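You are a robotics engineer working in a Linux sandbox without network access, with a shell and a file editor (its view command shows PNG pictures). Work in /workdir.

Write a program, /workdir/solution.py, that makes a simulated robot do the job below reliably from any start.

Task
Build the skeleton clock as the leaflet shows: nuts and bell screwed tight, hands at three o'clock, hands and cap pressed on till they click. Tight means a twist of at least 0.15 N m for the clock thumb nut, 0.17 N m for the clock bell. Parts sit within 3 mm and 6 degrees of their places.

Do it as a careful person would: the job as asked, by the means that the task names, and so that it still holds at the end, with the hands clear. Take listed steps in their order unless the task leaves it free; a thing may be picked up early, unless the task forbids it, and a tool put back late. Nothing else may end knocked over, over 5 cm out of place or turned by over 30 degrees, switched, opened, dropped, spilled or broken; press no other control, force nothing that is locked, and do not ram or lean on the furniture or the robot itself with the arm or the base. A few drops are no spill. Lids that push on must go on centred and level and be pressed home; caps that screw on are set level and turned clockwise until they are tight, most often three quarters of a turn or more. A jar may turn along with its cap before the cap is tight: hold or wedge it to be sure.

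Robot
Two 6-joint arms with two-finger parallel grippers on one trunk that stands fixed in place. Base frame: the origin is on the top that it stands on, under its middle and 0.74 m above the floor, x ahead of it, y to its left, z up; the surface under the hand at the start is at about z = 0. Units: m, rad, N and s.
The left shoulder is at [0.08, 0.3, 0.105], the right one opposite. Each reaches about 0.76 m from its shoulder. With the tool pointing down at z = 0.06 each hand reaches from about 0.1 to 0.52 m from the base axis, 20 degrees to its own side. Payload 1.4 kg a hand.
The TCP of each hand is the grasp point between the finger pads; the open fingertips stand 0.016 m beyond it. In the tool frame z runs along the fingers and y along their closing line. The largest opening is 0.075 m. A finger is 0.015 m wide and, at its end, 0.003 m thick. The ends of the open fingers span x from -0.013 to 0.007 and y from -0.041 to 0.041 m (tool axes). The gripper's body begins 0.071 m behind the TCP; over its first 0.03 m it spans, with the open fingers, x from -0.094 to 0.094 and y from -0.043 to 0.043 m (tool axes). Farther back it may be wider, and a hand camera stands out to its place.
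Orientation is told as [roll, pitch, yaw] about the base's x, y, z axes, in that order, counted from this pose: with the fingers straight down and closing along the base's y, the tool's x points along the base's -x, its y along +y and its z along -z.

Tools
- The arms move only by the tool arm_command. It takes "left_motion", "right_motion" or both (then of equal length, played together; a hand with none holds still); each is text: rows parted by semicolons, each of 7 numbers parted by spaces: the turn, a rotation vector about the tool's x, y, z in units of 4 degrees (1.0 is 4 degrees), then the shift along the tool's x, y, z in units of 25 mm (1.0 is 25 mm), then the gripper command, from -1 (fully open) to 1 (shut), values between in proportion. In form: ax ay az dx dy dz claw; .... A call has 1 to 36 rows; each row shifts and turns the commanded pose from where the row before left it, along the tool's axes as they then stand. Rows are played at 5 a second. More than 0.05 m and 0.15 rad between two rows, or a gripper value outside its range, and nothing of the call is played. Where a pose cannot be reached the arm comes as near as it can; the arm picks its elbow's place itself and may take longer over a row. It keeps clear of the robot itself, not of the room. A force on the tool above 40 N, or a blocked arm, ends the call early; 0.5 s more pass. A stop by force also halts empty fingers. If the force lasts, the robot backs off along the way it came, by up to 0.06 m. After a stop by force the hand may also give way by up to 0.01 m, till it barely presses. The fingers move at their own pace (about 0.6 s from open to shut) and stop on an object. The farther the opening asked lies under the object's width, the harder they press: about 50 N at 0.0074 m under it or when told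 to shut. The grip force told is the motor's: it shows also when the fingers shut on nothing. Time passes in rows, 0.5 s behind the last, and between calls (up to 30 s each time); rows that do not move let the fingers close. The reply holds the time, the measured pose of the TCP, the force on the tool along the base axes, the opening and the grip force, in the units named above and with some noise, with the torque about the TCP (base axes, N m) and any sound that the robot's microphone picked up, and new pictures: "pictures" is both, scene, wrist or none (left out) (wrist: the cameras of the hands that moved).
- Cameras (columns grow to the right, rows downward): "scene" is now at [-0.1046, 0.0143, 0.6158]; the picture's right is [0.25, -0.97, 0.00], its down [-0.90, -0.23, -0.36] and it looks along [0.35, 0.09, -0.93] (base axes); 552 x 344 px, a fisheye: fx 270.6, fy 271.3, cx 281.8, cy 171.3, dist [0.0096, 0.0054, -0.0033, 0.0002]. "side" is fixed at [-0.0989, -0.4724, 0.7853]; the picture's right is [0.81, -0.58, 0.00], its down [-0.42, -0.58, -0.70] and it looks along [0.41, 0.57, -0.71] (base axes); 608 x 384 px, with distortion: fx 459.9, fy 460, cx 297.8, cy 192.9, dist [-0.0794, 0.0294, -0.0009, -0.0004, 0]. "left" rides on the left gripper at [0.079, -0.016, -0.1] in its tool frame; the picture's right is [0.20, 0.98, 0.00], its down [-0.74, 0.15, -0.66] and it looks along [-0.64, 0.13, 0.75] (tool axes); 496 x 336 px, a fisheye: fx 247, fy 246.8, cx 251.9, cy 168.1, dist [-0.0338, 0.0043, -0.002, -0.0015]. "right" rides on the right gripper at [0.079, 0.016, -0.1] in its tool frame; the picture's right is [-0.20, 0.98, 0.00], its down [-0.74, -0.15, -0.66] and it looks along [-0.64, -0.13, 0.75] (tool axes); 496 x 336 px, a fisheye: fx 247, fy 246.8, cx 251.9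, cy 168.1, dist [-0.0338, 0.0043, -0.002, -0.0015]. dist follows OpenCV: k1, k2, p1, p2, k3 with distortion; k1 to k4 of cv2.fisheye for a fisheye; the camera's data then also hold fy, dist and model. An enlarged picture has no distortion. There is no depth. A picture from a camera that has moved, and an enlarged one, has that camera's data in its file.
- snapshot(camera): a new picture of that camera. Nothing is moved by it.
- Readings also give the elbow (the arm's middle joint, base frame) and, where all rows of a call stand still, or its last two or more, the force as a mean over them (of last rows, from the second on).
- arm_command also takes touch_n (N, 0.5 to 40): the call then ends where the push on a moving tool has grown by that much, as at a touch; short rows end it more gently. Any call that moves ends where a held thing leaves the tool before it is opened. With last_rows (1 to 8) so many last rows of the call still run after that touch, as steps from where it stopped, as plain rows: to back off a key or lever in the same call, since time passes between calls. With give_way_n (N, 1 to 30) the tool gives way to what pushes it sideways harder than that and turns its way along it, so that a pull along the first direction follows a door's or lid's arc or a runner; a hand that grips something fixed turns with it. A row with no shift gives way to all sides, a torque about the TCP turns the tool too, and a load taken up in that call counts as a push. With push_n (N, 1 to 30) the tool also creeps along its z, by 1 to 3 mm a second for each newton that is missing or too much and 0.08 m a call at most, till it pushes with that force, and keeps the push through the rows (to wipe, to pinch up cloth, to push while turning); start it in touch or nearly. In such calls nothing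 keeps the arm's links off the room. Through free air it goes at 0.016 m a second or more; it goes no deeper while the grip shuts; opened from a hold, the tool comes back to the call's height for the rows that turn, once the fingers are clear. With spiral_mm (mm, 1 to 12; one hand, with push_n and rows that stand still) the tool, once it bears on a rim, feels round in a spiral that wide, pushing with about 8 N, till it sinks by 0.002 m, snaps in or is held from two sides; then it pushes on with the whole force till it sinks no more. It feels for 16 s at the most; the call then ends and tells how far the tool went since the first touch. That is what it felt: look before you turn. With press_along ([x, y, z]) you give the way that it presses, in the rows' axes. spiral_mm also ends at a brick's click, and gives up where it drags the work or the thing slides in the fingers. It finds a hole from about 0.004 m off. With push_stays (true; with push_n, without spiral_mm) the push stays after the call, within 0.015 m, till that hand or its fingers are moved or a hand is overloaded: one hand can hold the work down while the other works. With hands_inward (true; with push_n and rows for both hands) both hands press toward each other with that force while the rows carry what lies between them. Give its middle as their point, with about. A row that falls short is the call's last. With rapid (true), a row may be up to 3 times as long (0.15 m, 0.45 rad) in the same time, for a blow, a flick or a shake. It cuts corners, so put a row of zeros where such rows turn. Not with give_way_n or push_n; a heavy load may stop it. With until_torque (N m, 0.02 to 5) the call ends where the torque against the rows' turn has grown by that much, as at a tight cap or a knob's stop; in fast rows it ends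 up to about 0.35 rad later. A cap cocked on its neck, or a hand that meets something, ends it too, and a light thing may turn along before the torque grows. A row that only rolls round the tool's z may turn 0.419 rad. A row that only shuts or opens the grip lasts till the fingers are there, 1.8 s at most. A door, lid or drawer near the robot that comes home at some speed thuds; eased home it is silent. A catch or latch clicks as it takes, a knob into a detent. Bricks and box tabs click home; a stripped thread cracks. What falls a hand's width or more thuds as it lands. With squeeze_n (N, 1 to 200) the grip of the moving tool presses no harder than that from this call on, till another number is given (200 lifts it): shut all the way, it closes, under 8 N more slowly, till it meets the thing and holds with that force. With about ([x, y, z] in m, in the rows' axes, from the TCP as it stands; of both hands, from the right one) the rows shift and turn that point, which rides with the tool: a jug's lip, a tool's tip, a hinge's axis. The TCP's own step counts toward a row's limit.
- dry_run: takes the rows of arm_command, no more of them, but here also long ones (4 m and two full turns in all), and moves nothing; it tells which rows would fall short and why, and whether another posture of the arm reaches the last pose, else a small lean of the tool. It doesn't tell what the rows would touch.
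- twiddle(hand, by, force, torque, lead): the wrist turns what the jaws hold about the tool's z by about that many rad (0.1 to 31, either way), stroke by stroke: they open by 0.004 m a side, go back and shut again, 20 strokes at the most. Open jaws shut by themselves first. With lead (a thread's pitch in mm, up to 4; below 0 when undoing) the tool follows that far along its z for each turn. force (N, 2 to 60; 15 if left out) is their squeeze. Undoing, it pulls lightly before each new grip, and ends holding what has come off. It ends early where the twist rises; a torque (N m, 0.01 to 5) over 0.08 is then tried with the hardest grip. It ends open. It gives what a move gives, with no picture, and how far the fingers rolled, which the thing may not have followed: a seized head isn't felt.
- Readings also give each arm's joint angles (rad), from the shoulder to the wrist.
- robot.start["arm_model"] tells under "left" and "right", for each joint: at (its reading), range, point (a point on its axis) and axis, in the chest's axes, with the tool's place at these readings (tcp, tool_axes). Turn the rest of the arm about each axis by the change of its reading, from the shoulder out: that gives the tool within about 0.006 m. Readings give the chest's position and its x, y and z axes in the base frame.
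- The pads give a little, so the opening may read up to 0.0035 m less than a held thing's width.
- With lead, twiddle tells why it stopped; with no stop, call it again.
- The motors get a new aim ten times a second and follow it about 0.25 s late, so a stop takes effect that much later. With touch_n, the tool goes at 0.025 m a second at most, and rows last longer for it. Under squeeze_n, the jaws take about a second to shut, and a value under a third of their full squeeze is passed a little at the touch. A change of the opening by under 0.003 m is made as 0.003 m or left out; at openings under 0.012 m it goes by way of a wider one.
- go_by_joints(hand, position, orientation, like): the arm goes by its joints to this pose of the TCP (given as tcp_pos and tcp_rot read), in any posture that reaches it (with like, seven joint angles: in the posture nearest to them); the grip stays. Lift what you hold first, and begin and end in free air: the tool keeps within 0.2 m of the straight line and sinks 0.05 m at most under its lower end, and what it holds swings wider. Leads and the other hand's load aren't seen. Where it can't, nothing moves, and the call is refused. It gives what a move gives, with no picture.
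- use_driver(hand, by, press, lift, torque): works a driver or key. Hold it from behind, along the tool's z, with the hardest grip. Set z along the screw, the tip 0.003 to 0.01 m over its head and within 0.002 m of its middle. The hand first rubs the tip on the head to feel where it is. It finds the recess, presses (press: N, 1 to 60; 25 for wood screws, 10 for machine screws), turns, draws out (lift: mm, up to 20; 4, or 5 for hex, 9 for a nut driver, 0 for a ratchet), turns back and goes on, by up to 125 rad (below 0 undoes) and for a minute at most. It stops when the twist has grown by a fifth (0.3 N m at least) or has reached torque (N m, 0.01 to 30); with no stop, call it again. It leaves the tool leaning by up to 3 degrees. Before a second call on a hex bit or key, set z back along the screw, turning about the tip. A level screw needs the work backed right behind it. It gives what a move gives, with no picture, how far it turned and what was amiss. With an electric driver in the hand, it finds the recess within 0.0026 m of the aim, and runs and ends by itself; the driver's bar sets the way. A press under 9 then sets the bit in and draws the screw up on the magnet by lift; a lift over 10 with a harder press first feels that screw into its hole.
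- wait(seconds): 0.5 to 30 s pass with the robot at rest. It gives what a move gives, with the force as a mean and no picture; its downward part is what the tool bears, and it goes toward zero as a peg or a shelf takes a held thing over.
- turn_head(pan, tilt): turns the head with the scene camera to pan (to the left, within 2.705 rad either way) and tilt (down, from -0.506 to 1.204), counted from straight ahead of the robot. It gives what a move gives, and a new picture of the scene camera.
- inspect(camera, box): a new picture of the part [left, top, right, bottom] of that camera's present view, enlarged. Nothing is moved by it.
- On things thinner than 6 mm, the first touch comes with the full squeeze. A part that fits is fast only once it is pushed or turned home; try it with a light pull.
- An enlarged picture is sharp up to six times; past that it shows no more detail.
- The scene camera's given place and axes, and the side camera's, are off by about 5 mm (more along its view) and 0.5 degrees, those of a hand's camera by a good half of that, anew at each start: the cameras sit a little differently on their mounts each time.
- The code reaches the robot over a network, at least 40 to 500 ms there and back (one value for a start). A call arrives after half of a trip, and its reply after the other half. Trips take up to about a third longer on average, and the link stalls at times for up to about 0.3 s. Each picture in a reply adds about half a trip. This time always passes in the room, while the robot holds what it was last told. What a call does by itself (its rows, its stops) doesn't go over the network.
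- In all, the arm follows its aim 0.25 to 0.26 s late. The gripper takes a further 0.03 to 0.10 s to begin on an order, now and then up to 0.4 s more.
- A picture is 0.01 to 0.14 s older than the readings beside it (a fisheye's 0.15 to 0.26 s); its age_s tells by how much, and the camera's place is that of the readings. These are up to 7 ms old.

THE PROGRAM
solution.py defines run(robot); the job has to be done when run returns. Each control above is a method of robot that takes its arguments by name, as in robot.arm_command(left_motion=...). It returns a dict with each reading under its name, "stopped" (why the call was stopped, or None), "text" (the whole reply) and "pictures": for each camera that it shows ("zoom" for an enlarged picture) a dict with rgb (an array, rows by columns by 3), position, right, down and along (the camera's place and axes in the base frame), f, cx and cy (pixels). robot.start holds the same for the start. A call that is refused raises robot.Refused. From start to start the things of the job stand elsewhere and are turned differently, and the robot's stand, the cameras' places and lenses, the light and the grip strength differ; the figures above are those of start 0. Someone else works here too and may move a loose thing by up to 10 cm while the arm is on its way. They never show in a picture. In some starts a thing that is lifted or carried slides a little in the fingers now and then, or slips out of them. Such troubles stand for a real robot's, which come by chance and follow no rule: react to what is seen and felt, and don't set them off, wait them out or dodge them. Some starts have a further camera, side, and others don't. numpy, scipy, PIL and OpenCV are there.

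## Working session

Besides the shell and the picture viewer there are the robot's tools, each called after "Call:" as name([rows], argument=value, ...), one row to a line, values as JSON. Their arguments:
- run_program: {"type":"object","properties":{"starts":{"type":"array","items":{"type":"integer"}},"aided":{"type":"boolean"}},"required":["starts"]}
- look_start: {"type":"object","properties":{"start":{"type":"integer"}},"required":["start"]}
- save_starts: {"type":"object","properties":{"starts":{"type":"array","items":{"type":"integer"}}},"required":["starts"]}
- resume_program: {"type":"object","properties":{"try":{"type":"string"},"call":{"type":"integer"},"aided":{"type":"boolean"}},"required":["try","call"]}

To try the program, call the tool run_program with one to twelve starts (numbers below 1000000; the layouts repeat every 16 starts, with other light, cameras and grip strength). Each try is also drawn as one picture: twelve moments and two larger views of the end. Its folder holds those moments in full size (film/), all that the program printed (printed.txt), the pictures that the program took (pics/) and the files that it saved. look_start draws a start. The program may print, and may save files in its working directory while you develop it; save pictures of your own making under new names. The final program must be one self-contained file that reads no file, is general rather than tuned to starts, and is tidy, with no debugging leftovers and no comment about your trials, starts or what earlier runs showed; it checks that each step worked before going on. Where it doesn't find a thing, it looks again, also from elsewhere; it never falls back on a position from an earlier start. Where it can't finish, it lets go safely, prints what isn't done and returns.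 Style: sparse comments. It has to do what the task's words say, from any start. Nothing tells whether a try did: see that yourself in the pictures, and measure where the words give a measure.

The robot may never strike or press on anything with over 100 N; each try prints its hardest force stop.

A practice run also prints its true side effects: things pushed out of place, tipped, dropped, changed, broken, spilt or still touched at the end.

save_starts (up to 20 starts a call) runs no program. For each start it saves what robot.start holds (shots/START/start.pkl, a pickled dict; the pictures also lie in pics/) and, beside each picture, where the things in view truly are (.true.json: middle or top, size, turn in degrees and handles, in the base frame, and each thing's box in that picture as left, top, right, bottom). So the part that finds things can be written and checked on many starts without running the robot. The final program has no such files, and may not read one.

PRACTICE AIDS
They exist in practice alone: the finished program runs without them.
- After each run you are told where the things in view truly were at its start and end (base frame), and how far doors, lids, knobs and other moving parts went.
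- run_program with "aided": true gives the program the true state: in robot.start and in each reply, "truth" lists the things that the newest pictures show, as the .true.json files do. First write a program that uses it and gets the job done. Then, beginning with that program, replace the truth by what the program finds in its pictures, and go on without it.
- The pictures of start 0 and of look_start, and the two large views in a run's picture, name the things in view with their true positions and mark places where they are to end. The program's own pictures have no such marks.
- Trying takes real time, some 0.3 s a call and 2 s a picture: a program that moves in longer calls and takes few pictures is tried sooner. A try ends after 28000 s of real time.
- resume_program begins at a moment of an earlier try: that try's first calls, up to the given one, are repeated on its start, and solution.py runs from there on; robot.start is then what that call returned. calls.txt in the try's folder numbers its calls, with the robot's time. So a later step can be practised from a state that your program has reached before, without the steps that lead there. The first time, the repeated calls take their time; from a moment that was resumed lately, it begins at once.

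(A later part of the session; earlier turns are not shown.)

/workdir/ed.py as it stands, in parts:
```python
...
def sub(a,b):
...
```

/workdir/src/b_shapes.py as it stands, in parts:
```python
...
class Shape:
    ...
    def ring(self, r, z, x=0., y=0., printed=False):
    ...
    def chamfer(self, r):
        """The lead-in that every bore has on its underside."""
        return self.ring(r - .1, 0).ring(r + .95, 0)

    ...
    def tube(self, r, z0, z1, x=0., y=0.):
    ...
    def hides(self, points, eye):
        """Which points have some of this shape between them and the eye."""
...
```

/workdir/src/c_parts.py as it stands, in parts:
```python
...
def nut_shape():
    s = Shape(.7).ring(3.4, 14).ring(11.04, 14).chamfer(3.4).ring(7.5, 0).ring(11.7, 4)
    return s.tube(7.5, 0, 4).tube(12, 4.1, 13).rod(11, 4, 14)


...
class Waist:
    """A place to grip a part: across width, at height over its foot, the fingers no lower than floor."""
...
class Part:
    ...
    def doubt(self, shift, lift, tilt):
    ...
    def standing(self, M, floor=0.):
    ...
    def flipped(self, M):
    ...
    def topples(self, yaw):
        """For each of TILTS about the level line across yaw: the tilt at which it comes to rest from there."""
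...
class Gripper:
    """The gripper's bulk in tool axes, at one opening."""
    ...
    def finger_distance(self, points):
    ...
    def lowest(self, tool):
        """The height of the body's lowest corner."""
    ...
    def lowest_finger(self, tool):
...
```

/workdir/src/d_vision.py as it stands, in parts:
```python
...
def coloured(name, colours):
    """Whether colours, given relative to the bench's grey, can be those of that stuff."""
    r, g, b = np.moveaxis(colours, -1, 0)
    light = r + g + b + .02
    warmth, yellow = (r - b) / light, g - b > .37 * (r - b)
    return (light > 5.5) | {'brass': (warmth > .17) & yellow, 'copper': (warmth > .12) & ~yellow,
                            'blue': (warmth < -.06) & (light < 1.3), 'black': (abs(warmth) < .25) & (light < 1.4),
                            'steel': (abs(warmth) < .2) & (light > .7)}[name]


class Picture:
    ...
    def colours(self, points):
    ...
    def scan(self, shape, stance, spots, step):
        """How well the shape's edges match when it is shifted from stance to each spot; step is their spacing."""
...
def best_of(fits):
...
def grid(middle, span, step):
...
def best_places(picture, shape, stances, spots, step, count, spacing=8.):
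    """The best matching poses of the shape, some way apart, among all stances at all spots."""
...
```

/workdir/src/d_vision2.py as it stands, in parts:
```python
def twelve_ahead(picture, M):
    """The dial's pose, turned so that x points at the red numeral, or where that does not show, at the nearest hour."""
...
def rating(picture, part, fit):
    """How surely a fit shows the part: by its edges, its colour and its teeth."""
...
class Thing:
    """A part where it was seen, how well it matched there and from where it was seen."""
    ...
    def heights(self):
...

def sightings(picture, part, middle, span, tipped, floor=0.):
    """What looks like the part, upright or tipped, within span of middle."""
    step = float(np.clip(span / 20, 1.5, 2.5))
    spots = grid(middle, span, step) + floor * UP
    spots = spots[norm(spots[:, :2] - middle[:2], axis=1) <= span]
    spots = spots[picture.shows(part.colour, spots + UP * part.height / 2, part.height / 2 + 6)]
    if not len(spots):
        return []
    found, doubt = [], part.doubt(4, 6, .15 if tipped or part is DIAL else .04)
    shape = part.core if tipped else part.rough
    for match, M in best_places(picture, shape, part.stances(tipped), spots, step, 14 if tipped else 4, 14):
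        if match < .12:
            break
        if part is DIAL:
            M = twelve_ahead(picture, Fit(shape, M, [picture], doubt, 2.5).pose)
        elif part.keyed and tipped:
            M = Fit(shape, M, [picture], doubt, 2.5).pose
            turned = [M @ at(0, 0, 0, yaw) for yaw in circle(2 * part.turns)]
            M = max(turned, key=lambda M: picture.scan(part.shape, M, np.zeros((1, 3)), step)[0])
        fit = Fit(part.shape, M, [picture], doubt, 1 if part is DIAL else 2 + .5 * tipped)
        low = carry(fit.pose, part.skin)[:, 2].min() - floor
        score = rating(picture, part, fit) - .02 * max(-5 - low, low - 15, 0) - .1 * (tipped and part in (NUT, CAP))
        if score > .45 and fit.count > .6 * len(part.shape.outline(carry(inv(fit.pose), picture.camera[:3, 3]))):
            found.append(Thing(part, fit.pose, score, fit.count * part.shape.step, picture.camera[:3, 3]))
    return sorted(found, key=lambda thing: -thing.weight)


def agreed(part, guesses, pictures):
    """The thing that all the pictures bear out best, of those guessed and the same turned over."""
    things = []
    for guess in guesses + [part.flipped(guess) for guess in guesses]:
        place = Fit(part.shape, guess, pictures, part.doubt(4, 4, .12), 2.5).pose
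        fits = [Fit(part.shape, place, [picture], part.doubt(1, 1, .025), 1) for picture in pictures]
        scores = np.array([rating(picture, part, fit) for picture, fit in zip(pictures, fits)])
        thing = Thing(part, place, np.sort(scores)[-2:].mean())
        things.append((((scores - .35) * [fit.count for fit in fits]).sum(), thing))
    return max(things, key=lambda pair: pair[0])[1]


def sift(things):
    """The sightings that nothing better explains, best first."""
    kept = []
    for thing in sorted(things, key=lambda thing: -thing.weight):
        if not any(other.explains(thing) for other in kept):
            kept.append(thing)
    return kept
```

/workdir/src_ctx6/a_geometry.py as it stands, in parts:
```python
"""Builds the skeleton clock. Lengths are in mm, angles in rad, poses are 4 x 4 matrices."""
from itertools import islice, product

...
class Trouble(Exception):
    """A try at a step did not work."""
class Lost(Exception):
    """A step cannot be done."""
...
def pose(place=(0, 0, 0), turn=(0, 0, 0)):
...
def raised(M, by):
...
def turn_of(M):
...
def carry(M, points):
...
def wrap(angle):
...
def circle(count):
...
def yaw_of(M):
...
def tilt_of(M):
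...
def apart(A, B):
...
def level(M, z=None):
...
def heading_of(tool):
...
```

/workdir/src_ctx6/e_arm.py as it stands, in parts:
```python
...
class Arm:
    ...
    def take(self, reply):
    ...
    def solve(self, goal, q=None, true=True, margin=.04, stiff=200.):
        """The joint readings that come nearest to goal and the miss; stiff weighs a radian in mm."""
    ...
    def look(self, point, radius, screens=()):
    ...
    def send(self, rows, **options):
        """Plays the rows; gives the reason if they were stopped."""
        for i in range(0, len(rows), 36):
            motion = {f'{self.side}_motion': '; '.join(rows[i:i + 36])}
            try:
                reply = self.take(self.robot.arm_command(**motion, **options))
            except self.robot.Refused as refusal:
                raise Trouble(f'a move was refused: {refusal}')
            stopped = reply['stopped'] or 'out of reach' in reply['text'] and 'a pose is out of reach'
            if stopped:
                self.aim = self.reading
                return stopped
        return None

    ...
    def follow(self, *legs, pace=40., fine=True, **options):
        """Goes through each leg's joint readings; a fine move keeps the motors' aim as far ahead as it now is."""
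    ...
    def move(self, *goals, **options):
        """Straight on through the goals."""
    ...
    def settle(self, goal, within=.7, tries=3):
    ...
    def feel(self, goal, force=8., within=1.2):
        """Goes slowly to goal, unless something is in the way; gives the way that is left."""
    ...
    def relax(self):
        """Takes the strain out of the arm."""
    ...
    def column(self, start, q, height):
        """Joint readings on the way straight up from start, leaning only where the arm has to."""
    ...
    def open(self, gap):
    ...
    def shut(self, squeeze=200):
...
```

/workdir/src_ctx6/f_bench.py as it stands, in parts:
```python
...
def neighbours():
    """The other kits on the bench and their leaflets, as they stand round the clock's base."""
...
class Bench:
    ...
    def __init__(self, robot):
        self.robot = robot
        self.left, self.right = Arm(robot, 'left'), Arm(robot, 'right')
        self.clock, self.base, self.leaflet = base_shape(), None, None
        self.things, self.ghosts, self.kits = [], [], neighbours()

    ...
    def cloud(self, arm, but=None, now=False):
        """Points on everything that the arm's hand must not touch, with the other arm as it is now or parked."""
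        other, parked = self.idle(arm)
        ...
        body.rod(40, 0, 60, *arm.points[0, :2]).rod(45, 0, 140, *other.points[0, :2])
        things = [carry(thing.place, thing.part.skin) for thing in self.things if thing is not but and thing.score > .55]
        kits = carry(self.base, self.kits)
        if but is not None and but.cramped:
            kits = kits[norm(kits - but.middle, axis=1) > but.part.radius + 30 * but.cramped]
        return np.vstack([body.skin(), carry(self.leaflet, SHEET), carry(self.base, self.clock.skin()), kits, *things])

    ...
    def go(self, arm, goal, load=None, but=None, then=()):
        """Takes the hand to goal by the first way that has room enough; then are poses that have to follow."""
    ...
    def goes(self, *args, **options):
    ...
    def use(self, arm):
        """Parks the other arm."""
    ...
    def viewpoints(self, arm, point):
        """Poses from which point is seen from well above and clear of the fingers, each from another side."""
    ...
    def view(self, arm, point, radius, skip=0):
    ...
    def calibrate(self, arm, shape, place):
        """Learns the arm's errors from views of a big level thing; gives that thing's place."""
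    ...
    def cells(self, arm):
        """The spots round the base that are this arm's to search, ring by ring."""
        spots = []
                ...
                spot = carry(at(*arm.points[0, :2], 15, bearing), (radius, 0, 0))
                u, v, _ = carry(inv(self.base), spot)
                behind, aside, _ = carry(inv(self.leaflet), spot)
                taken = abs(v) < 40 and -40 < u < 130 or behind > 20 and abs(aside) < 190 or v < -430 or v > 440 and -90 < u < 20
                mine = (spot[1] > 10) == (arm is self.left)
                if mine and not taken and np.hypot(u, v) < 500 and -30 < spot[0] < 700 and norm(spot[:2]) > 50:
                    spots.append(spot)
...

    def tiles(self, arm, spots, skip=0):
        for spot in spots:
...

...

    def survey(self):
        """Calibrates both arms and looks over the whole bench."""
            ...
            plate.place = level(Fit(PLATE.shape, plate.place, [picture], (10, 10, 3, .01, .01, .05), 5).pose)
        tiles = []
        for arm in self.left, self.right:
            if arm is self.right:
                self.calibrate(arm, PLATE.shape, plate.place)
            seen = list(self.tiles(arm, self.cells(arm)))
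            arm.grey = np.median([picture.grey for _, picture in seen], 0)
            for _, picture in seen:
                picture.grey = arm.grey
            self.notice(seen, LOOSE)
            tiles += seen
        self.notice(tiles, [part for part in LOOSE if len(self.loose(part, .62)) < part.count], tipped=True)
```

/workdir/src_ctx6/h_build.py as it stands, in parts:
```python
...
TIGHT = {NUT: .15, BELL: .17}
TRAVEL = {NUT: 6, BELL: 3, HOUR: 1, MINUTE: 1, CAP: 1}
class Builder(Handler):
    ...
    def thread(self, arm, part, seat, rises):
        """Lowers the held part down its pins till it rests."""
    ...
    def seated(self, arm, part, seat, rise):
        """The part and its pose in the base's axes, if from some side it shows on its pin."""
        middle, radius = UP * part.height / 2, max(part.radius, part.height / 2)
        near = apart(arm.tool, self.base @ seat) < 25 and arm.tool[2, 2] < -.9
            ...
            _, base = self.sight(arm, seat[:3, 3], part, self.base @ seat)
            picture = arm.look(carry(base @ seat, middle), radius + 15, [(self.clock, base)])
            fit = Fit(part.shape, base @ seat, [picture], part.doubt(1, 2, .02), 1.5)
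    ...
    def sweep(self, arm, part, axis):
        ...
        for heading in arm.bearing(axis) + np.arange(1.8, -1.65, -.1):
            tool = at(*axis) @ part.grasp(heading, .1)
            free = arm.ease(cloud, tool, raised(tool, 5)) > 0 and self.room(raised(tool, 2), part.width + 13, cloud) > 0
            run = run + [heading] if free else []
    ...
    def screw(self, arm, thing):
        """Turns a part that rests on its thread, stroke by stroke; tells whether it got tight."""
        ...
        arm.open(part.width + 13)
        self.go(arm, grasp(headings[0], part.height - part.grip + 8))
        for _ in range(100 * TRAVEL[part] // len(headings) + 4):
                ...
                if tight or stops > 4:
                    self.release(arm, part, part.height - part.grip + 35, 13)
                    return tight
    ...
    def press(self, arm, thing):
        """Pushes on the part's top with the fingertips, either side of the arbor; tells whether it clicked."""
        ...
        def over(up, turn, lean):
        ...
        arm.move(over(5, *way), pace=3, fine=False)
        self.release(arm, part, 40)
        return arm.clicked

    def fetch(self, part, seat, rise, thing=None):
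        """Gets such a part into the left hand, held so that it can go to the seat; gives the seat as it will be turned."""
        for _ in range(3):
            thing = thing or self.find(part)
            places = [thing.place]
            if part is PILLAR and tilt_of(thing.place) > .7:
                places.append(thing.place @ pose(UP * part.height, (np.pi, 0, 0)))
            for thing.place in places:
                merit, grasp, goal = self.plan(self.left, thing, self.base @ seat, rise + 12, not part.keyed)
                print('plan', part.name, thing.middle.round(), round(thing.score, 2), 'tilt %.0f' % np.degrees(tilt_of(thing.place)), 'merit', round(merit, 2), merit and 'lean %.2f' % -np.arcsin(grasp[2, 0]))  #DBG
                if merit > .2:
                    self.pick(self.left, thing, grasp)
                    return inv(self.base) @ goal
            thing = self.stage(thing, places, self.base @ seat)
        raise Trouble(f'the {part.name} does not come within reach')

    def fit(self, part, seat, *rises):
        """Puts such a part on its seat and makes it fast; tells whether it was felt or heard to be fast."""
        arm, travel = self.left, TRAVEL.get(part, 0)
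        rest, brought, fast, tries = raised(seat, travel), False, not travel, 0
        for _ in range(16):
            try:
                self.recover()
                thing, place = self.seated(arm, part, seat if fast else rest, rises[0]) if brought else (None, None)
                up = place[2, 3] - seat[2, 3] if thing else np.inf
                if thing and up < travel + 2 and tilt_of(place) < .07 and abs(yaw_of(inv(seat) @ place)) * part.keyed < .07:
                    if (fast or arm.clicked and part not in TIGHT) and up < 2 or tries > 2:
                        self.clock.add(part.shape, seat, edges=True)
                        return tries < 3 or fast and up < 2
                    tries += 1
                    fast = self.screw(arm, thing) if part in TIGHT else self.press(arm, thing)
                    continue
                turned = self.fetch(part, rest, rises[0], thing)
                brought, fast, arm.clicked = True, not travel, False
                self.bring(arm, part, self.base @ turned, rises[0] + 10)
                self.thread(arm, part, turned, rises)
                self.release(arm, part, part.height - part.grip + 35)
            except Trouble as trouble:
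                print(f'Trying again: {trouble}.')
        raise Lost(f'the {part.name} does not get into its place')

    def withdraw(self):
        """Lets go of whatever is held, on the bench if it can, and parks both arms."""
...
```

```bash
cd /workdir && python - <<'E'
from ed import sub
sub("self.ring(r - .1, 0).ring(r + .95, 0)","self.ring(r - .25, 0).ring(r + .8, 0)")
sub(".ring(11.7, 4)",".ring(11.1, 4)");sub(".tube(12, 4.1, 13)",".tube(12, 4.3, 13)")
sub('''    warmth, yellow = (r - b) / light, g - b > .37 * (r - b)
    return (light > 5.5) | {'brass': (warmth > .17) & yellow, 'copper': (warmth > .12) & ~yellow,''','''    warmth, yellow = (r - b) / light, (g - b) / (abs(r - b) + .01)
    return (light > 5.5) | {'brass': (warmth > .17) & (yellow > .35), 'copper': (warmth > .12) & (yellow < .44),''')
sub('''def sightings(picture, part, middle, span, tipped, floor=0.):
    """What looks like the part, upright or tipped, within span of middle."""
    step = float(np.clip(span / 20, 1.5, 2.5))
    spots = grid(middle, span, step) + floor * UP
    spots = spots[norm(spots[:, :2] - middle[:2], axis=1) <= span]
    spots''','''def disc(middle, radius, step):
    spots = grid(middle, radius, step)
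    return spots[norm(spots[:, :2] - middle[:2], axis=1) <= radius]


def sightings(picture, part, spots, step, tipped):
    """What looks like the part, upright or tipped, on these spots of one floor."""
    spots''')
sub("step, 14 if tipped else 4, 14):","step, 24 if tipped else 4, 14):")
sub("[:, 2].min() - floor\n        score","[:, 2].min() - spots[0, 2]\n        score")
s=open('src/d_vision2.py').read()
a=s.index('def agreed');b=s.index('def sift')
s=s[:a]+'''def agreed(part, guesses, pictures):
    """The thing that all the pictures bear out best, of those guessed and the same turned over."""
    things = []
    for guess, flip in product(guesses, (False, True)):
        place, ray = part.flipped(guess.place) if flip else guess.place, guess.middle - guess.eye
        shifts = np.outer(np.arange(-12, 13, 2), ray / norm(ray))
        place = at(*shifts[sum(picture.scan(part.rough, place, shifts, 1.5) for picture in pictures).argmax()]) @ place
        place = Fit(part.shape, place, pictures, part.doubt(4, 4, .12), 2.5).pose
        fits = [Fit(part.shape, place, [picture], part.doubt(1, 1, .025), 1) for picture in pictures]
        scores = np.array([rating(picture, part, fit) for picture, fit in zip(pictures, fits)])
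        things.append(((scores - .35) @ [fit.count for fit in fits], Thing(part, place, np.sort(scores)[-2:].mean())))
    return max(things, key=lambda pair: pair[0])[1]


'''+s[b:]
open('src/d_vision2.py','w').write(s)

# ---- bench
s=open('src/f_bench.py').read()
a=s.index('    def tiles(self');b=s.index('    def survey(self')
s=s[:a]+'''    def nearer(self, point):
        return min(self.left, self.right, key=lambda arm: arm.radius(point))

    def floors(self, points):
        """Which points are over the open bench, clear of the leaflets and the other kits, and which over the clock."""
        u, v, _ = carry(inv(self.base), points).T
        behind, aside, up = carry(inv(self.leaflet), points).T
        zones = [(-88, -81, 165, 81), (-130, 435, 25, 900), (-900, 560, 900, 900), (-110, -900, -5, -420),
                 (-900, -900, 900, -470), (220, -900, 900, -390)]
        inside = [(a < u) & (u < c) & (b < v) & (v < d) for a, b, c, d in zones]
        return ~np.any(inside, 0) & ((behind < .56 * up - 4) | (abs(aside) > 225)) & (points[:, 0] > -70), inside[0]

    def tiles(self, spots, skip=0):
        """Pictures of the spots, each of which is 15 mm over the floor that it is meant for."""
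        for spot in spots:
            picture = self.view(self.nearer(spot), spot, 110, skip)
            if picture:
                yield spot, picture

    def notice(self, tiles, parts, tipped):
        """Adds what the tiles show of these parts to the known things."""
        for part, (spot, picture) in product(parts, tiles):
            spots = disc(spot, 90, 2.5) + (spot[2] - 15) * UP
            for thing in sightings(picture, part, spots[self.floors(spots + 10 * UP)[int(spot[2] > 20)]], 2.5, tipped):
                if not any(map(thing.resembles, self.ghosts)):
                    self.things.append(thing)
        self.things = [thing for thing in sift(self.fixed + self.things) if thing not in self.fixed]

    def loose(self, part, sure=True):
        return sorted((thing for thing in self.things if thing.part is part and thing.sure == sure), key=lambda thing: -thing.score)

    def forget(self, thing):
        self.things = [other for other in self.things if other is not thing]

    def examine(self, thing):
        """Looks at a doubtful thing from several sides; gives it as it truly lies, if it is there."""
        part, arm = thing.part, self.nearer(thing.middle)
        self.use(arm)
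        goals = (goal for goal in self.viewpoints(arm, thing.middle) if self.goes(arm, goal))
        pictures = [arm.look(thing.middle, part.reach + 30) for _ in islice(goals, 3)]
        spots = disc(thing.middle, 20, 1.5) + max(thing.heights.min() - 4, 0) * UP
        guesses = [seen for picture, tipped in product(pictures[:2], (False, True))
                   for seen in sightings(picture, part, spots, 1.5, tipped)[:3]]
        seen = agreed(part, [thing] + guesses, pictures) if pictures else None
        for picture in pictures:  #DBG
            dbg('examine', picture, part, type('F', (), dict(pose=seen.place, score=seen.score, count=0)), thing.place)  #DBG
        self.forget(thing)
        if not seen or seen.score < .56 or any(map(seen.resembles, self.fixed + self.loose(part))):
            self.ghosts.append(thing)
            return None
        if part is DIAL:
            seen.place = twelve_ahead(pictures[0], seen.place)
        self.things = sift(self.things + [seen])
        return seen

    def confirm(self, part, least):
        """Examines the likeliest doubtful sightings of a part till one holds good."""
        return any(self.examine(thing) for thing in self.loose(part, False)[:3] if thing.score > least and thing in self.things)

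    def search(self, part, spots, skip=0):
        """Looks at the spots till one more such part is surely seen."""
        for tile, tipped in ((tile, tipped) for tile in self.tiles(spots, skip) for tipped in (False, True)):
            self.notice([tile], [part], tipped)
            if self.confirm(part, .62):
                return True
        return self.confirm(part, .48)

    def seek(self, part, middle):
        """Looks round a spot, on the bench and on the clock, for a part that has moved or fallen."""
        spots = [(middle[0] + r * np.cos(way), middle[1] + r * np.sin(way), 15) for r, n in ((0, 1), (85, 5)) for way in circle(n)]
        if apart(at(*middle), self.base @ at(40, 0)) < 200:
            tops = (25, 45, 72)[:1 + (len(self.fixed) > 1) + (len(self.fixed) > 9)]
            spots[1:1] = [carry(level(self.base, top), (u, 0, 15)) for top, u in product(tops, (-15, 95))]
        self.ghosts = []
        return self.search(part, np.array(spots))

'''+s[b:]
a=s.index("        tiles = []\n        for arm in self.left, self.right:")
s=s[:a]+'''        tiles = []
        for arm in self.left, self.right:
            if arm is self.right:
                self.calibrate(arm, PLATE.shape, plate.place)
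            seen = list(self.tiles(self.cells(arm)))
            arm.grey = np.median([picture.grey for _, picture in seen], 0)
            for _, picture in seen:
                picture.grey = arm.grey
            tiles += seen
        self.notice(tiles, LOOSE, False)
        for thing in self.things:
            thing.sure |= thing.score > .7 and tilt_of(thing.place) < .06
        for tipped, part in product((False, True), LOOSE):
            if tipped and len(self.loose(part)) < part.count:
                self.notice(tiles, [part], True)
            while len(self.loose(part)) < part.count and self.confirm(part, .5):
                pass
        self.things = [thing for thing in self.things if thing.sure]


'''
open('src/f_bench.py','w').write(s)
sub("self.things, self.ghosts, self.kits = [], [], neighbours()","self.things, self.fixed, self.ghosts, self.kits, self.cramped = [], [], [], neighbours(), 0")
sub('''        if but is not None and but.cramped:
            kits = kits[norm(kits - but.middle, axis=1) > but.part.radius + 30 * but.cramped]''','''        if but is not None and self.cramped:
            kits = kits[norm(kits - but.middle, axis=1) > but.part.radius + 30 * self.cramped]''')
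sub("if thing is not but and thing.score > .55]","if thing is not but and thing.sure]")
sub('''                u, v, _ = carry(inv(self.base), spot)
                behind, aside, _ = carry(inv(self.leaflet), spot)
                taken = abs(v) < 40 and -40 < u < 130 or behind > 20 and abs(aside) < 190 or v < -430 or v > 440 and -90 < u < 20
                mine = (spot[1] > 10) == (arm is self.left)
                if mine and''','''                u, v, _ = carry(inv(self.base), spot)
                behind, aside, _ = carry(inv(self.leaflet), spot)
                taken = abs(v) < 40 and -40 < u < 130 or behind > 20 and abs(aside) < 190 or v < -430 or v > 440 and -90 < u < 20
                if arm is self.nearer(spot) and''')
E
cat > src/g_hands.py <<'E'
# ---------------------------------------------------------------- picking and placing

LEANS = (.1, .25, -.05, .4, -.2, .55, -.4, .7, -.6, .85, -.8, -.95, 1.)
WAYS = circle(24)


def backed(tool, by):
    return tool @ at(0, 0, -by)


def turned_like(M, other):
    """M, turned about its own z to be nearest to the other."""
    R = M[:3, :3].T @ other[:3, :3]
    return M @ at(0, 0, 0, np.arctan2(R[1, 0] - R[0, 1], R[0, 0] + R[1, 1]))


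def clearance(tool, thing):
    """How far the tool has to draw back for its fingertips to be higher than the thing."""
    return max(thing.heights.max() - Gripper(0).lowest_finger(tool), 0) / max(-tool[2, 2], .5)


class Grip:
    """A way to hold a part by a waist; grasp is the TCP's pose in the part's axes."""

    def __init__(self, part, waist, grasp, worth=1.):
        self.part, self.waist, self.grasp, self.worth, self.merit = part, waist, grasp, worth, None

    def restings(self, spot, liking):
        """The best ways to leave the part on a spot, as (worth, goals); the more upright it ends there, the better."""
        part, yaw = self.part, heading_of(self.grasp)
        x, _, z = (at(0, 0, 0, -yaw) @ self.grasp)[:3, 2]
        rests, leans = part.topples(yaw), wrap(np.arctan2(x, -z) - TILTS)
        worths = np.exp(-1.2 * abs(rests) - .8 * abs(wrap(TILTS - rests))) * (1 - .2 * abs(leans - .1))
        worths *= (abs(leans) < 1) & (rests == np.roll(rests, 1)) & (rests == np.roll(rests, -1))

        def goals(tilt):
            M = part.standing(pose(turn=(0, tilt, 0)) @ at(0, 0, -part.height / 2, -yaw))
            drop = max(1 - Gripper(self.waist.width + 8).lowest_finger(M @ self.grasp), 0)
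            for way in WAYS:
                goal = at(*spot[:2], drop, way) @ M
                yield goal, liking(goal) * np.exp(-drop / 8)

        return [(self.worth * worths[i], self, partial(goals, TILTS[i])) for i in np.argsort(-worths)[:5] if worths[i]]

    def seatings(self, seat):
        """The same for its seat, on which a round part may be turned any way."""
        turns = [0] if self.part.keyed else WAYS - heading_of(self.grasp)
        return [(self.worth * (1 - .2 * abs(np.arccos(-self.grasp[2, 2]) - .1)), self, lambda: ((seat @ at(0, 0, 0, turn), 1) for turn in turns))]


def grips(thing, waists):
    """All ways in which the fingers fit round these waists of a thing and keep over what it lies on."""
    part, found, bottom = thing.part, [], thing.heights.min()
    first = np.arctan2(thing.place[2, 1], thing.place[2, 0]) if np.sin(tilt_of(thing.place)) > .05 else 0
    floor = max(bottom - 4, .5) if part is PLATE else bottom + 1.5
    for (rank, waist), yaw in product(enumerate(waists), (np.pi / 2, -np.pi / 2) if part is PLATE else first + WAYS):
        x, y, z = (thing.place @ at(0, 0, 0, yaw))[2, :3]
        for lean in LEANS if abs(y) < .3 else ():
            tool = thing.place @ waist.grasp(yaw, lean + np.arctan2(-x, z))
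            lift = max(floor - Gripper(waist.width + 12).lowest_finger(tool), 0)
            grasp = inv(thing.place) @ raised(tool, lift)
            own = carry(inv(grasp), part.points)
            if lift < 5 and all(Gripper(waist.width + by).finger_distance(own).min() > .9 for by in (3, 12)):
                found.append(Grip(part, waist, grasp, .8 ** rank * (1 - .2 * abs(lean - .1) - .5 * abs(y) - .04 * lift)))
    return found


class Handler(Bench):
    """Finds, picks up and sets down parts. While a part is held, hold is its pose in tool axes."""
    holder = held = hold = width = None
    barred = ()

    def find(self, part):
        """The nearest loose part of that kind; if none is known, the bench is searched again."""
        for skip, arm in product((0, 1, 2), (self.left, self.right)):
            if self.loose(part) or self.confirm(part, .5):
                break
            print(f'Searching for the {part.name}.')
            self.ghosts = []
            self.search(part, self.cells(arm), skip)
        if not self.loose(part):
            raise Lost(f'the {part.name} is not to be found')
        return min(self.loose(part), key=lambda thing: self.left.radius(thing.middle) + 500 * (thing.score < .65))

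    def locate(self, arm, thing, span):
        """Looks closely at a thing and corrects its place; tells whether it is there."""
        part, before = thing.part, thing.place
        picture = arm.look(thing.middle, part.reach + span + 6)
        loose = part.doubt(span, 4, .08)
        fits = [Fit(part.shape, before, [picture], loose, 2)]
        if span > 5 or fits[0].score < .6:
            stances = [at(0, 0, z) @ at(*-before[:2, 3]) @ before for z in range(-9, 10, 3)]
            for _, M in best_places(picture, part.rough, stances, grid(before[:2, 3], max(span, 8), 1.5), 1.5, 5, 4):
                fits.append(Fit(part.shape, M, [picture], loose, 1.5))
        fit = max(fits, key=lambda fit: rating(picture, part, fit) * min(fit.count / 60, 1) - .002 * (fit.pose - before)[2, 3] ** 2)
        if tilt_of(fit.pose) < .05:
            fit = Fit(part.shape, level(fit.pose), [picture], part.doubt(2, 3, .004), .7)
        dbg('locate', picture, part, fit, before)  #DBG
        if max(rating(picture, part, fit), fit.score - .1) < (.36 if norm((fit.pose - before)[:3, 3]) < 3.5 else .5):
            return False
        place = twelve_ahead(picture, fit.pose) if part is DIAL else fit.pose
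        thing.place, thing.eye = place if part.keyed else turned_like(place, before), picture.camera[:3, 3]
        self.things = [other for other in self.things if other is thing or other.part is PLATE
                       or norm(other.middle - thing.middle) > min(part.radius, 12) + min(other.part.radius, 12) - 4]
        return True

    def merit(self, arm, tool, start, gap, cloud):
        """How good it is to come straight from start to tool: 1 at best, not above 0 if it can't be done."""
        heading = wrap(heading_of(tool) - arm.bearing(tool[:3, 3]))
        if -tool[2, 2] < .45 or Gripper(gap).lowest(tool) < 4 or abs(heading) > 2.3:
            return -1.
        ease = arm.ease(cloud, tool, start)
        room = min(self.room(M, gap, cloud) for M in (start, (start + tool) / 2, tool)) if ease > 0 else 0
        return -1. if room < 1 else min(ease, room / 5) * (1 - .04 * abs(heading))

    def plan(self, arm, thing, options, rise):
        """The best (merit, grip, goal) among the options for taking the thing to a goal from rise above it."""
        cloud, known, best = self.cloud(arm, thing), {}, (0., None, None)
        for worth, grip, goals in sorted(options, key=lambda option: -option[0]):
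            if best[0] > .85 * worth:
                break
            if grip.merit is None:
                tool = thing.place @ grip.grasp
                barred = any(apart(bar, tool) < 25 and norm(turn_of(inv(bar) @ tool)) < .4 for bar in self.barred)
                grip.merit = 0 if barred else self.merit(arm, tool, backed(tool, clearance(tool, thing) + 12), grip.waist.width + 12, cloud)
            for goal, liking in goals() if grip.merit > .05 and worth * grip.merit > best[0] else ():
                tool = goal @ grip.grasp
                key = grip.waist, *np.round(tool[:3] * (12, 12, 12, .25)).ravel()
                if key not in known:
                    known[key] = self.merit(arm, tool, raised(tool, rise), grip.waist.width + 7, cloud)
                merit = worth * liking * (min(grip.merit, known[key]) + .1 * (grip.merit + known[key])) / 1.2
                if known[key] > .05 and merit > best[0]:
                    best = merit, grip, goal
        return best

    def pick(self, arm, thing, grip):
        """Takes the thing up; if it is not as planned, notes what was seen and gives up."""
        part, planned, grasp, width = thing.part, thing.place, grip.grasp, grip.waist.width
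        clear = clearance(planned @ grasp, thing)
        print('pick', arm.side, part.name, thing.middle.round(), 'tilt %.0f' % np.degrees(tilt_of(planned)), 'waist', part.waists.index(grip.waist), 'lean %.2f' % -np.arcsin((planned @ grasp)[2, 0]), 'merit %.2f' % grip.merit)  #DBG
        self.use(arm)
        arm.open(min(width + 13, 75))
        self.barred += planned @ grasp,
        self.go(arm, backed(planned @ grasp, clear + 22), then=[planned @ grasp], but=thing)
        for span, back in (20, clear + 6), (4, clear + 3):
            if not self.locate(arm, thing, span):
                self.forget(thing)
                self.seek(part, thing.middle)
                raise Trouble(f'the {part.name} is not where it was')
            if norm(turn_of(inv(planned) @ thing.place)) > .15 or apart(planned, thing.place) > 15:
                self.examine(thing)
                raise Trouble(f'the {part.name} lies otherwise than it seemed')
            arm.settle(backed(thing.place @ grasp, back), 1.)
        if arm.feel(thing.place @ grasp) > 2.5:
            st(arm, 'blocked')  #DBG
            arm.move(backed(arm.tool, clear + 10), pace=15)
            raise Trouble(f'something is in the way by the {part.name}')
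        self.locate(arm, thing, 2)
        arm.settle(thing.place @ grasp, 1.5, 1)
        arm.shut()
        st(arm, 'shut')  #DBG
        if not -4 < arm.gap - width < 1.5:
            self.release(arm, width + 13, clear + 10)
            self.examine(thing)
            raise Trouble(f'the fingers missed the {part.name}')
        self.forget(thing)
        self.holder, self.held, self.hold, self.width = arm, part, inv(arm.tool) @ thing.place, width
        self.hold[1, 3] -= carry(self.hold, UP * grip.waist.height)[1]
        self.barred, self.cramped = (), 0
        arm.follow(arm.column(arm.tool, arm.q, carry(arm.tool, TIP * UP)[2] + 30)[1:], pace=12)
        self.check_hold(arm, part)

    def check_hold(self, arm, part, picture=None):
        """Measures how the part sits in the fingers."""
        if arm.gap < self.width - 5:
            raise Trouble(f'the {part.name} has slipped from the fingers')
        guess = arm.tool @ self.hold
        picture = picture or arm.look(carry(guess, UP * part.height / 2), part.reach + 10)
        fit = Fit(part.shape, guess, [picture], part.doubt(1.5, 1.5, .02), 1.5)
        if fit.score < .6:
            pivot = arm.tool @ at(0, 0, TIP - 4)
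            starts = [pivot @ pose((x, 0, z), (0, turn, 0)) @ inv(pivot) @ guess
                      for x, z, turn in product((-3, 0, 3), (-3, 0, 3, 6), (-.3, -.15, 0, .15, .3))]
            other = best_of(Fit(part.shape, M, [picture], part.doubt(2, 2, .08), 1.5) for M in starts)
            fit = other if other.score > fit.score + .08 else fit
        dbg('hold', picture, part, fit, guess)  #DBG
        if fit.score > .4:
            ray, back = fit.pose[:3, 3] - picture.camera[:3, 3], (guess - fit.pose)[:3, 3]
            blur = (.02 + .25 * norm(ray) / picture.f) * norm(ray) / part.reach
            slide = .5 + norm(np.cross(back, ray)) / norm(ray)
            self.hold = inv(arm.tool) @ at(*ray * (back @ ray) / (ray @ ray) * blur ** 2 / (blur ** 2 + slide ** 2)) @ fit.pose

    def release(self, arm, gap, back):
        arm.relax()
        arm.open(min(gap, 75))
        self.holder = self.hold = None
        arm.follow([arm.solve(backed(arm.tool, by), arm.q, stiff=60.)[0] for by in np.linspace(0, back, 5)[1:]], pace=12)

    def let_go(self, arm, margin):
        thing = Thing(self.held, arm.tool @ self.hold)
        self.release(arm, self.width + 8, clearance(arm.tool, thing) + margin)
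        return thing

    def recover(self):
        """After a failed try: stands a part that is still held on the bench, or looks for one that fell."""
        arm, part = self.holder, self.held
        if arm and arm.gap < self.width - 5:
            middle = carry(arm.tool @ self.hold, UP * part.height / 2)
            arm.open(60)
            self.holder = self.hold = None
            self.seek(part, middle)
        elif arm:
            self.set_down(arm, part, islice(self.free_spots(arm, Thing(part, arm.tool @ self.hold)), 8))
        elif self.left.claw > .5:
            self.left.open(self.left.gap + 13)

    def bring(self, arm, part, goal, rise):
        """Carries the held part to rise above goal."""
        self.go(arm, raised(goal, rise) @ inv(self.hold), carry(self.hold, part.skin), then=[goal @ inv(self.hold)])
        self.check_hold(arm, part)

    def set_down(self, arm, part, spots, liking=lambda goal: 1.):
        """Leaves the held part, as upright as it can, on the first of the spots that will do; gives it as it then lies."""
        grip = Grip(part, Waist(self.width, 0), inv(self.hold))
        grip.merit = 1.
        for spot in spots:
            merit, _, goal = self.plan(arm, None, grip.restings(spot, liking), 15)
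            if merit:
                break
        else:
            raise Trouble(f'there is no room to put the {part.name} down')
        print('put', goal[:3, 3].round(), 'tilt %.0f' % np.degrees(tilt_of(goal)), 'lean %.2f' % -np.arcsin((goal @ grip.grasp)[2, 0]), 'merit %.2f' % merit)  #DBG
        upright = -self.hold[2, 2] > .6 and tilt_of(goal) < .05 and self.width == part.waist.width
        self.bring(arm, part, goal, 14)
        arm.feel(raised(goal, -4) @ inv(self.hold), 5)
        st(arm, 'set down')  #DBG
        thing = self.let_go(arm, 20)
        self.things.append(thing)
        if not (upright and self.locate(arm, thing, 8) or self.examine(thing)):
            self.seek(part, thing.middle)

    def free_spots(self, arm, thing):
        """Bare places on the bench that the arm and the left one reach, nearest to their liking first."""
        spots = grid((250, 150), (150, 400), 15)
        room = cKDTree(self.cloud(arm, thing)[:, :2]).query(spots[:, :2])[0] - max(thing.part.reach, 22)
        left, own = (np.array([some.radius(spot) for spot in spots]) for some in (self.left, arm))
        cost = np.maximum(abs(left - 290), abs(own - 290)) + .1 * norm(spots - self.base[:3, 3], axis=1) - 2 * np.minimum(room, 30)
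        u, v, _ = carry(inv(self.base), spots).T
        cost[(abs(u - 40) < 140) & (abs(v - 245) < 160) | (abs(u - 85) < 115) & (abs(v + 170) < 70)] = np.inf
        cost[(room < 8) | (np.maximum(left, own) > 430) | (np.minimum(left, own) < 170)] = np.inf
        while np.isfinite(cost.min()):
            spot = spots[cost.argmin()]
            cost[norm(spots - spot, axis=1) < 25] = np.inf
            yield spot

    def is_bare(self, arm, spot, thing):
        """Whether a look shows nothing on the spot, but maybe the thing itself."""
        radius = max(thing.part.reach + 8, 28)
        if norm((thing.middle - spot)[:2]) < radius + thing.part.reach + 15 and thing.heights.min() < 5:
            return True
        picture = self.view(arm, spot, radius + 25)
        if not picture:
            return False
        points = disc(spot, radius, 2)
        points = points[picture.inside(points) & ~Gripper(arm.gap + 4).hides(carry(inv(arm.tool), points), arm.eye[:3, 3])]
        r, g, b = (picture.colours(points) / picture.grey).T
        light = r + g + b
        odd = (abs(r - b) > .09 * light) | (abs(np.log(light / np.median(light))) > .55)
        print('   bare', spot, len(points), odd.mean().round(3))  #DBG
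        return len(points) > radius ** 2 / 3 and odd.mean() < .01

    def stage(self, thing, seat):
        """Moves the thing to a bare spot, and there turns it nearer to how the left hand can take it to its seat."""
        part = thing.part

        def liking(goal):
            bearing = self.left.bearing(goal[:3, 3])
            if np.sin(tilt_of(goal)) > .3:
                return .8 - .2 * np.cos(np.arctan2(goal[1, 2], goal[0, 2]) - bearing)
            return .65 + .35 * np.cos(yaw_of(inv(seat) @ goal) - bearing + self.left.bearing(seat[:3, 3])) if part.keyed else 1.

        for arm in sorted((self.left, self.right), key=lambda arm: arm.radius(thing.middle)):
            ways = grips(thing, part.waists)
            for spot in islice(self.free_spots(arm, thing), 8):
                merit, grip, _ = self.plan(arm, thing, [option for way in ways for option in way.restings(spot, liking)], 15)
                if merit and self.is_bare(arm, spot, thing):
                    self.pick(arm, thing, grip)
                    return self.set_down(arm, part, [spot], liking)
                ways = [way for way in ways if way.merit is None or way.merit > .05]
        self.barred, self.cramped = (), self.cramped + 1
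        self.examine(thing)
        raise Trouble(f'there is no way to take the {part.name}')


E
python - <<'E'
from ed import sub
sub("from itertools import islice, product","from functools import partial\nfrom itertools import islice, product")
s=open('src/h_build.py').read()
s=s.replace("part.grasp(","part.waist.grasp(").replace("part.width","part.waist.width")
s=s.replace("middle, radius = UP * part.height / 2, max(part.radius, part.height / 2)","middle = UP * part.height / 2").replace("radius + 15, [(self.clock","part.reach + 15, [(self.clock")
s=s.replace("part.height - part.grip + 8","part.height - part.waist.floor + 8")
s=s.replace("self.release(arm, part, part.height - part.grip + 35, 13)","self.release(arm, part.waist.width + 13, part.height - part.waist.floor + 35)")
s=s.replace("self.release(arm, part, 40)","self.release(arm, 24, 40)")
a=s.index('    def fetch(');b=s.index('    def withdraw')
s=s[:a]+'''    def fetch(self, part, seat, rise, thing=None):
        """Gets such a part into the left hand, held so that it can go to the seat; gives the seat as it will be turned."""
        for _ in range(5):
            thing = thing or self.find(part)
            options = [option for grip in grips(thing, [part.waist]) for option in grip.seatings(self.base @ seat)]
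            merit, grip, goal = self.plan(self.left, thing, options, rise + 12)
            print('plan', part.name, thing.middle.round(), round(thing.score, 2), 'tilt %.0f' % np.degrees(tilt_of(thing.place)), 'merit', round(merit, 2))  #DBG
            if merit > .2:
                self.pick(self.left, thing, grip)
                return inv(self.base) @ goal
            self.stage(thing, self.base @ seat)
            thing = None
        raise Trouble(f'the {part.name} does not come within reach')

    def fit(self, part, seat, *rises):
        """Puts such a part on its seat and makes it fast; tells whether it was felt or heard to be fast."""
        arm, travel = self.left, TRAVEL.get(part, 0)
        rest, placed, fast, tries = raised(seat, travel), False, not travel, 0
        for _ in range(20):
            try:
                self.recover()
                thing, place = self.seated(arm, part, seat if fast else rest, rises[0]) if placed else (None, None)
                up = place[2, 3] - seat[2, 3] if thing else np.inf
                if thing and up < travel + 2 and tilt_of(place) < .07 and abs(yaw_of(inv(seat) @ place)) * part.keyed < .07:
                    if (fast or arm.clicked and part not in TIGHT) and up < 2 or tries > 2:
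                        self.clock.add(part.shape, seat, edges=True)
                        self.fixed.append(Thing(part, self.base @ seat))
                        return tries < 3 or fast and up < 2
                    tries += 1
                    fast = self.screw(arm, thing) if part in TIGHT else self.press(arm, thing)
                    continue
                if placed and not thing and self.seek(part, carry(self.base, seat[:3, 3])):
                    placed = any(apart(other.place, self.base @ seat) < 4 for other in self.loose(part))
                    if placed:
                        self.things = [other for other in self.things if apart(other.place, self.base @ seat) > 4]
                        continue
                turned = self.fetch(part, rest, rises[0], thing)
                placed, fast, arm.clicked = False, not travel, False
                self.bring(arm, part, self.base @ turned, rises[0] + 10)
                self.thread(arm, part, turned, rises)
                self.let_go(arm, 35)
                placed = True
            except Trouble as trouble:
                print(f'Trying again: {trouble}.')
        raise Lost(f'the {part.name} does not get into its place')

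'''+s[b:]
open('src/h_build.py','w').write(s)
sub('''            stopped = reply['stopped'] or 'out of reach' in reply['text'] and 'a pose is out of reach'
            if stopped:
''','''            stopped = reply['stopped'] or 'out of reach' in reply['text'] and 'a pose is out of reach'
            if stopped:
                if 'left the tool' in stopped:
                    self.take(self.robot.wait(seconds=1.5))
''')
E
grep -n "\.grip\b\|\.width\b" src/*.py | grep -v "waist.width\|self.width" ; python -c "import off"
```

```text
(no output)
```

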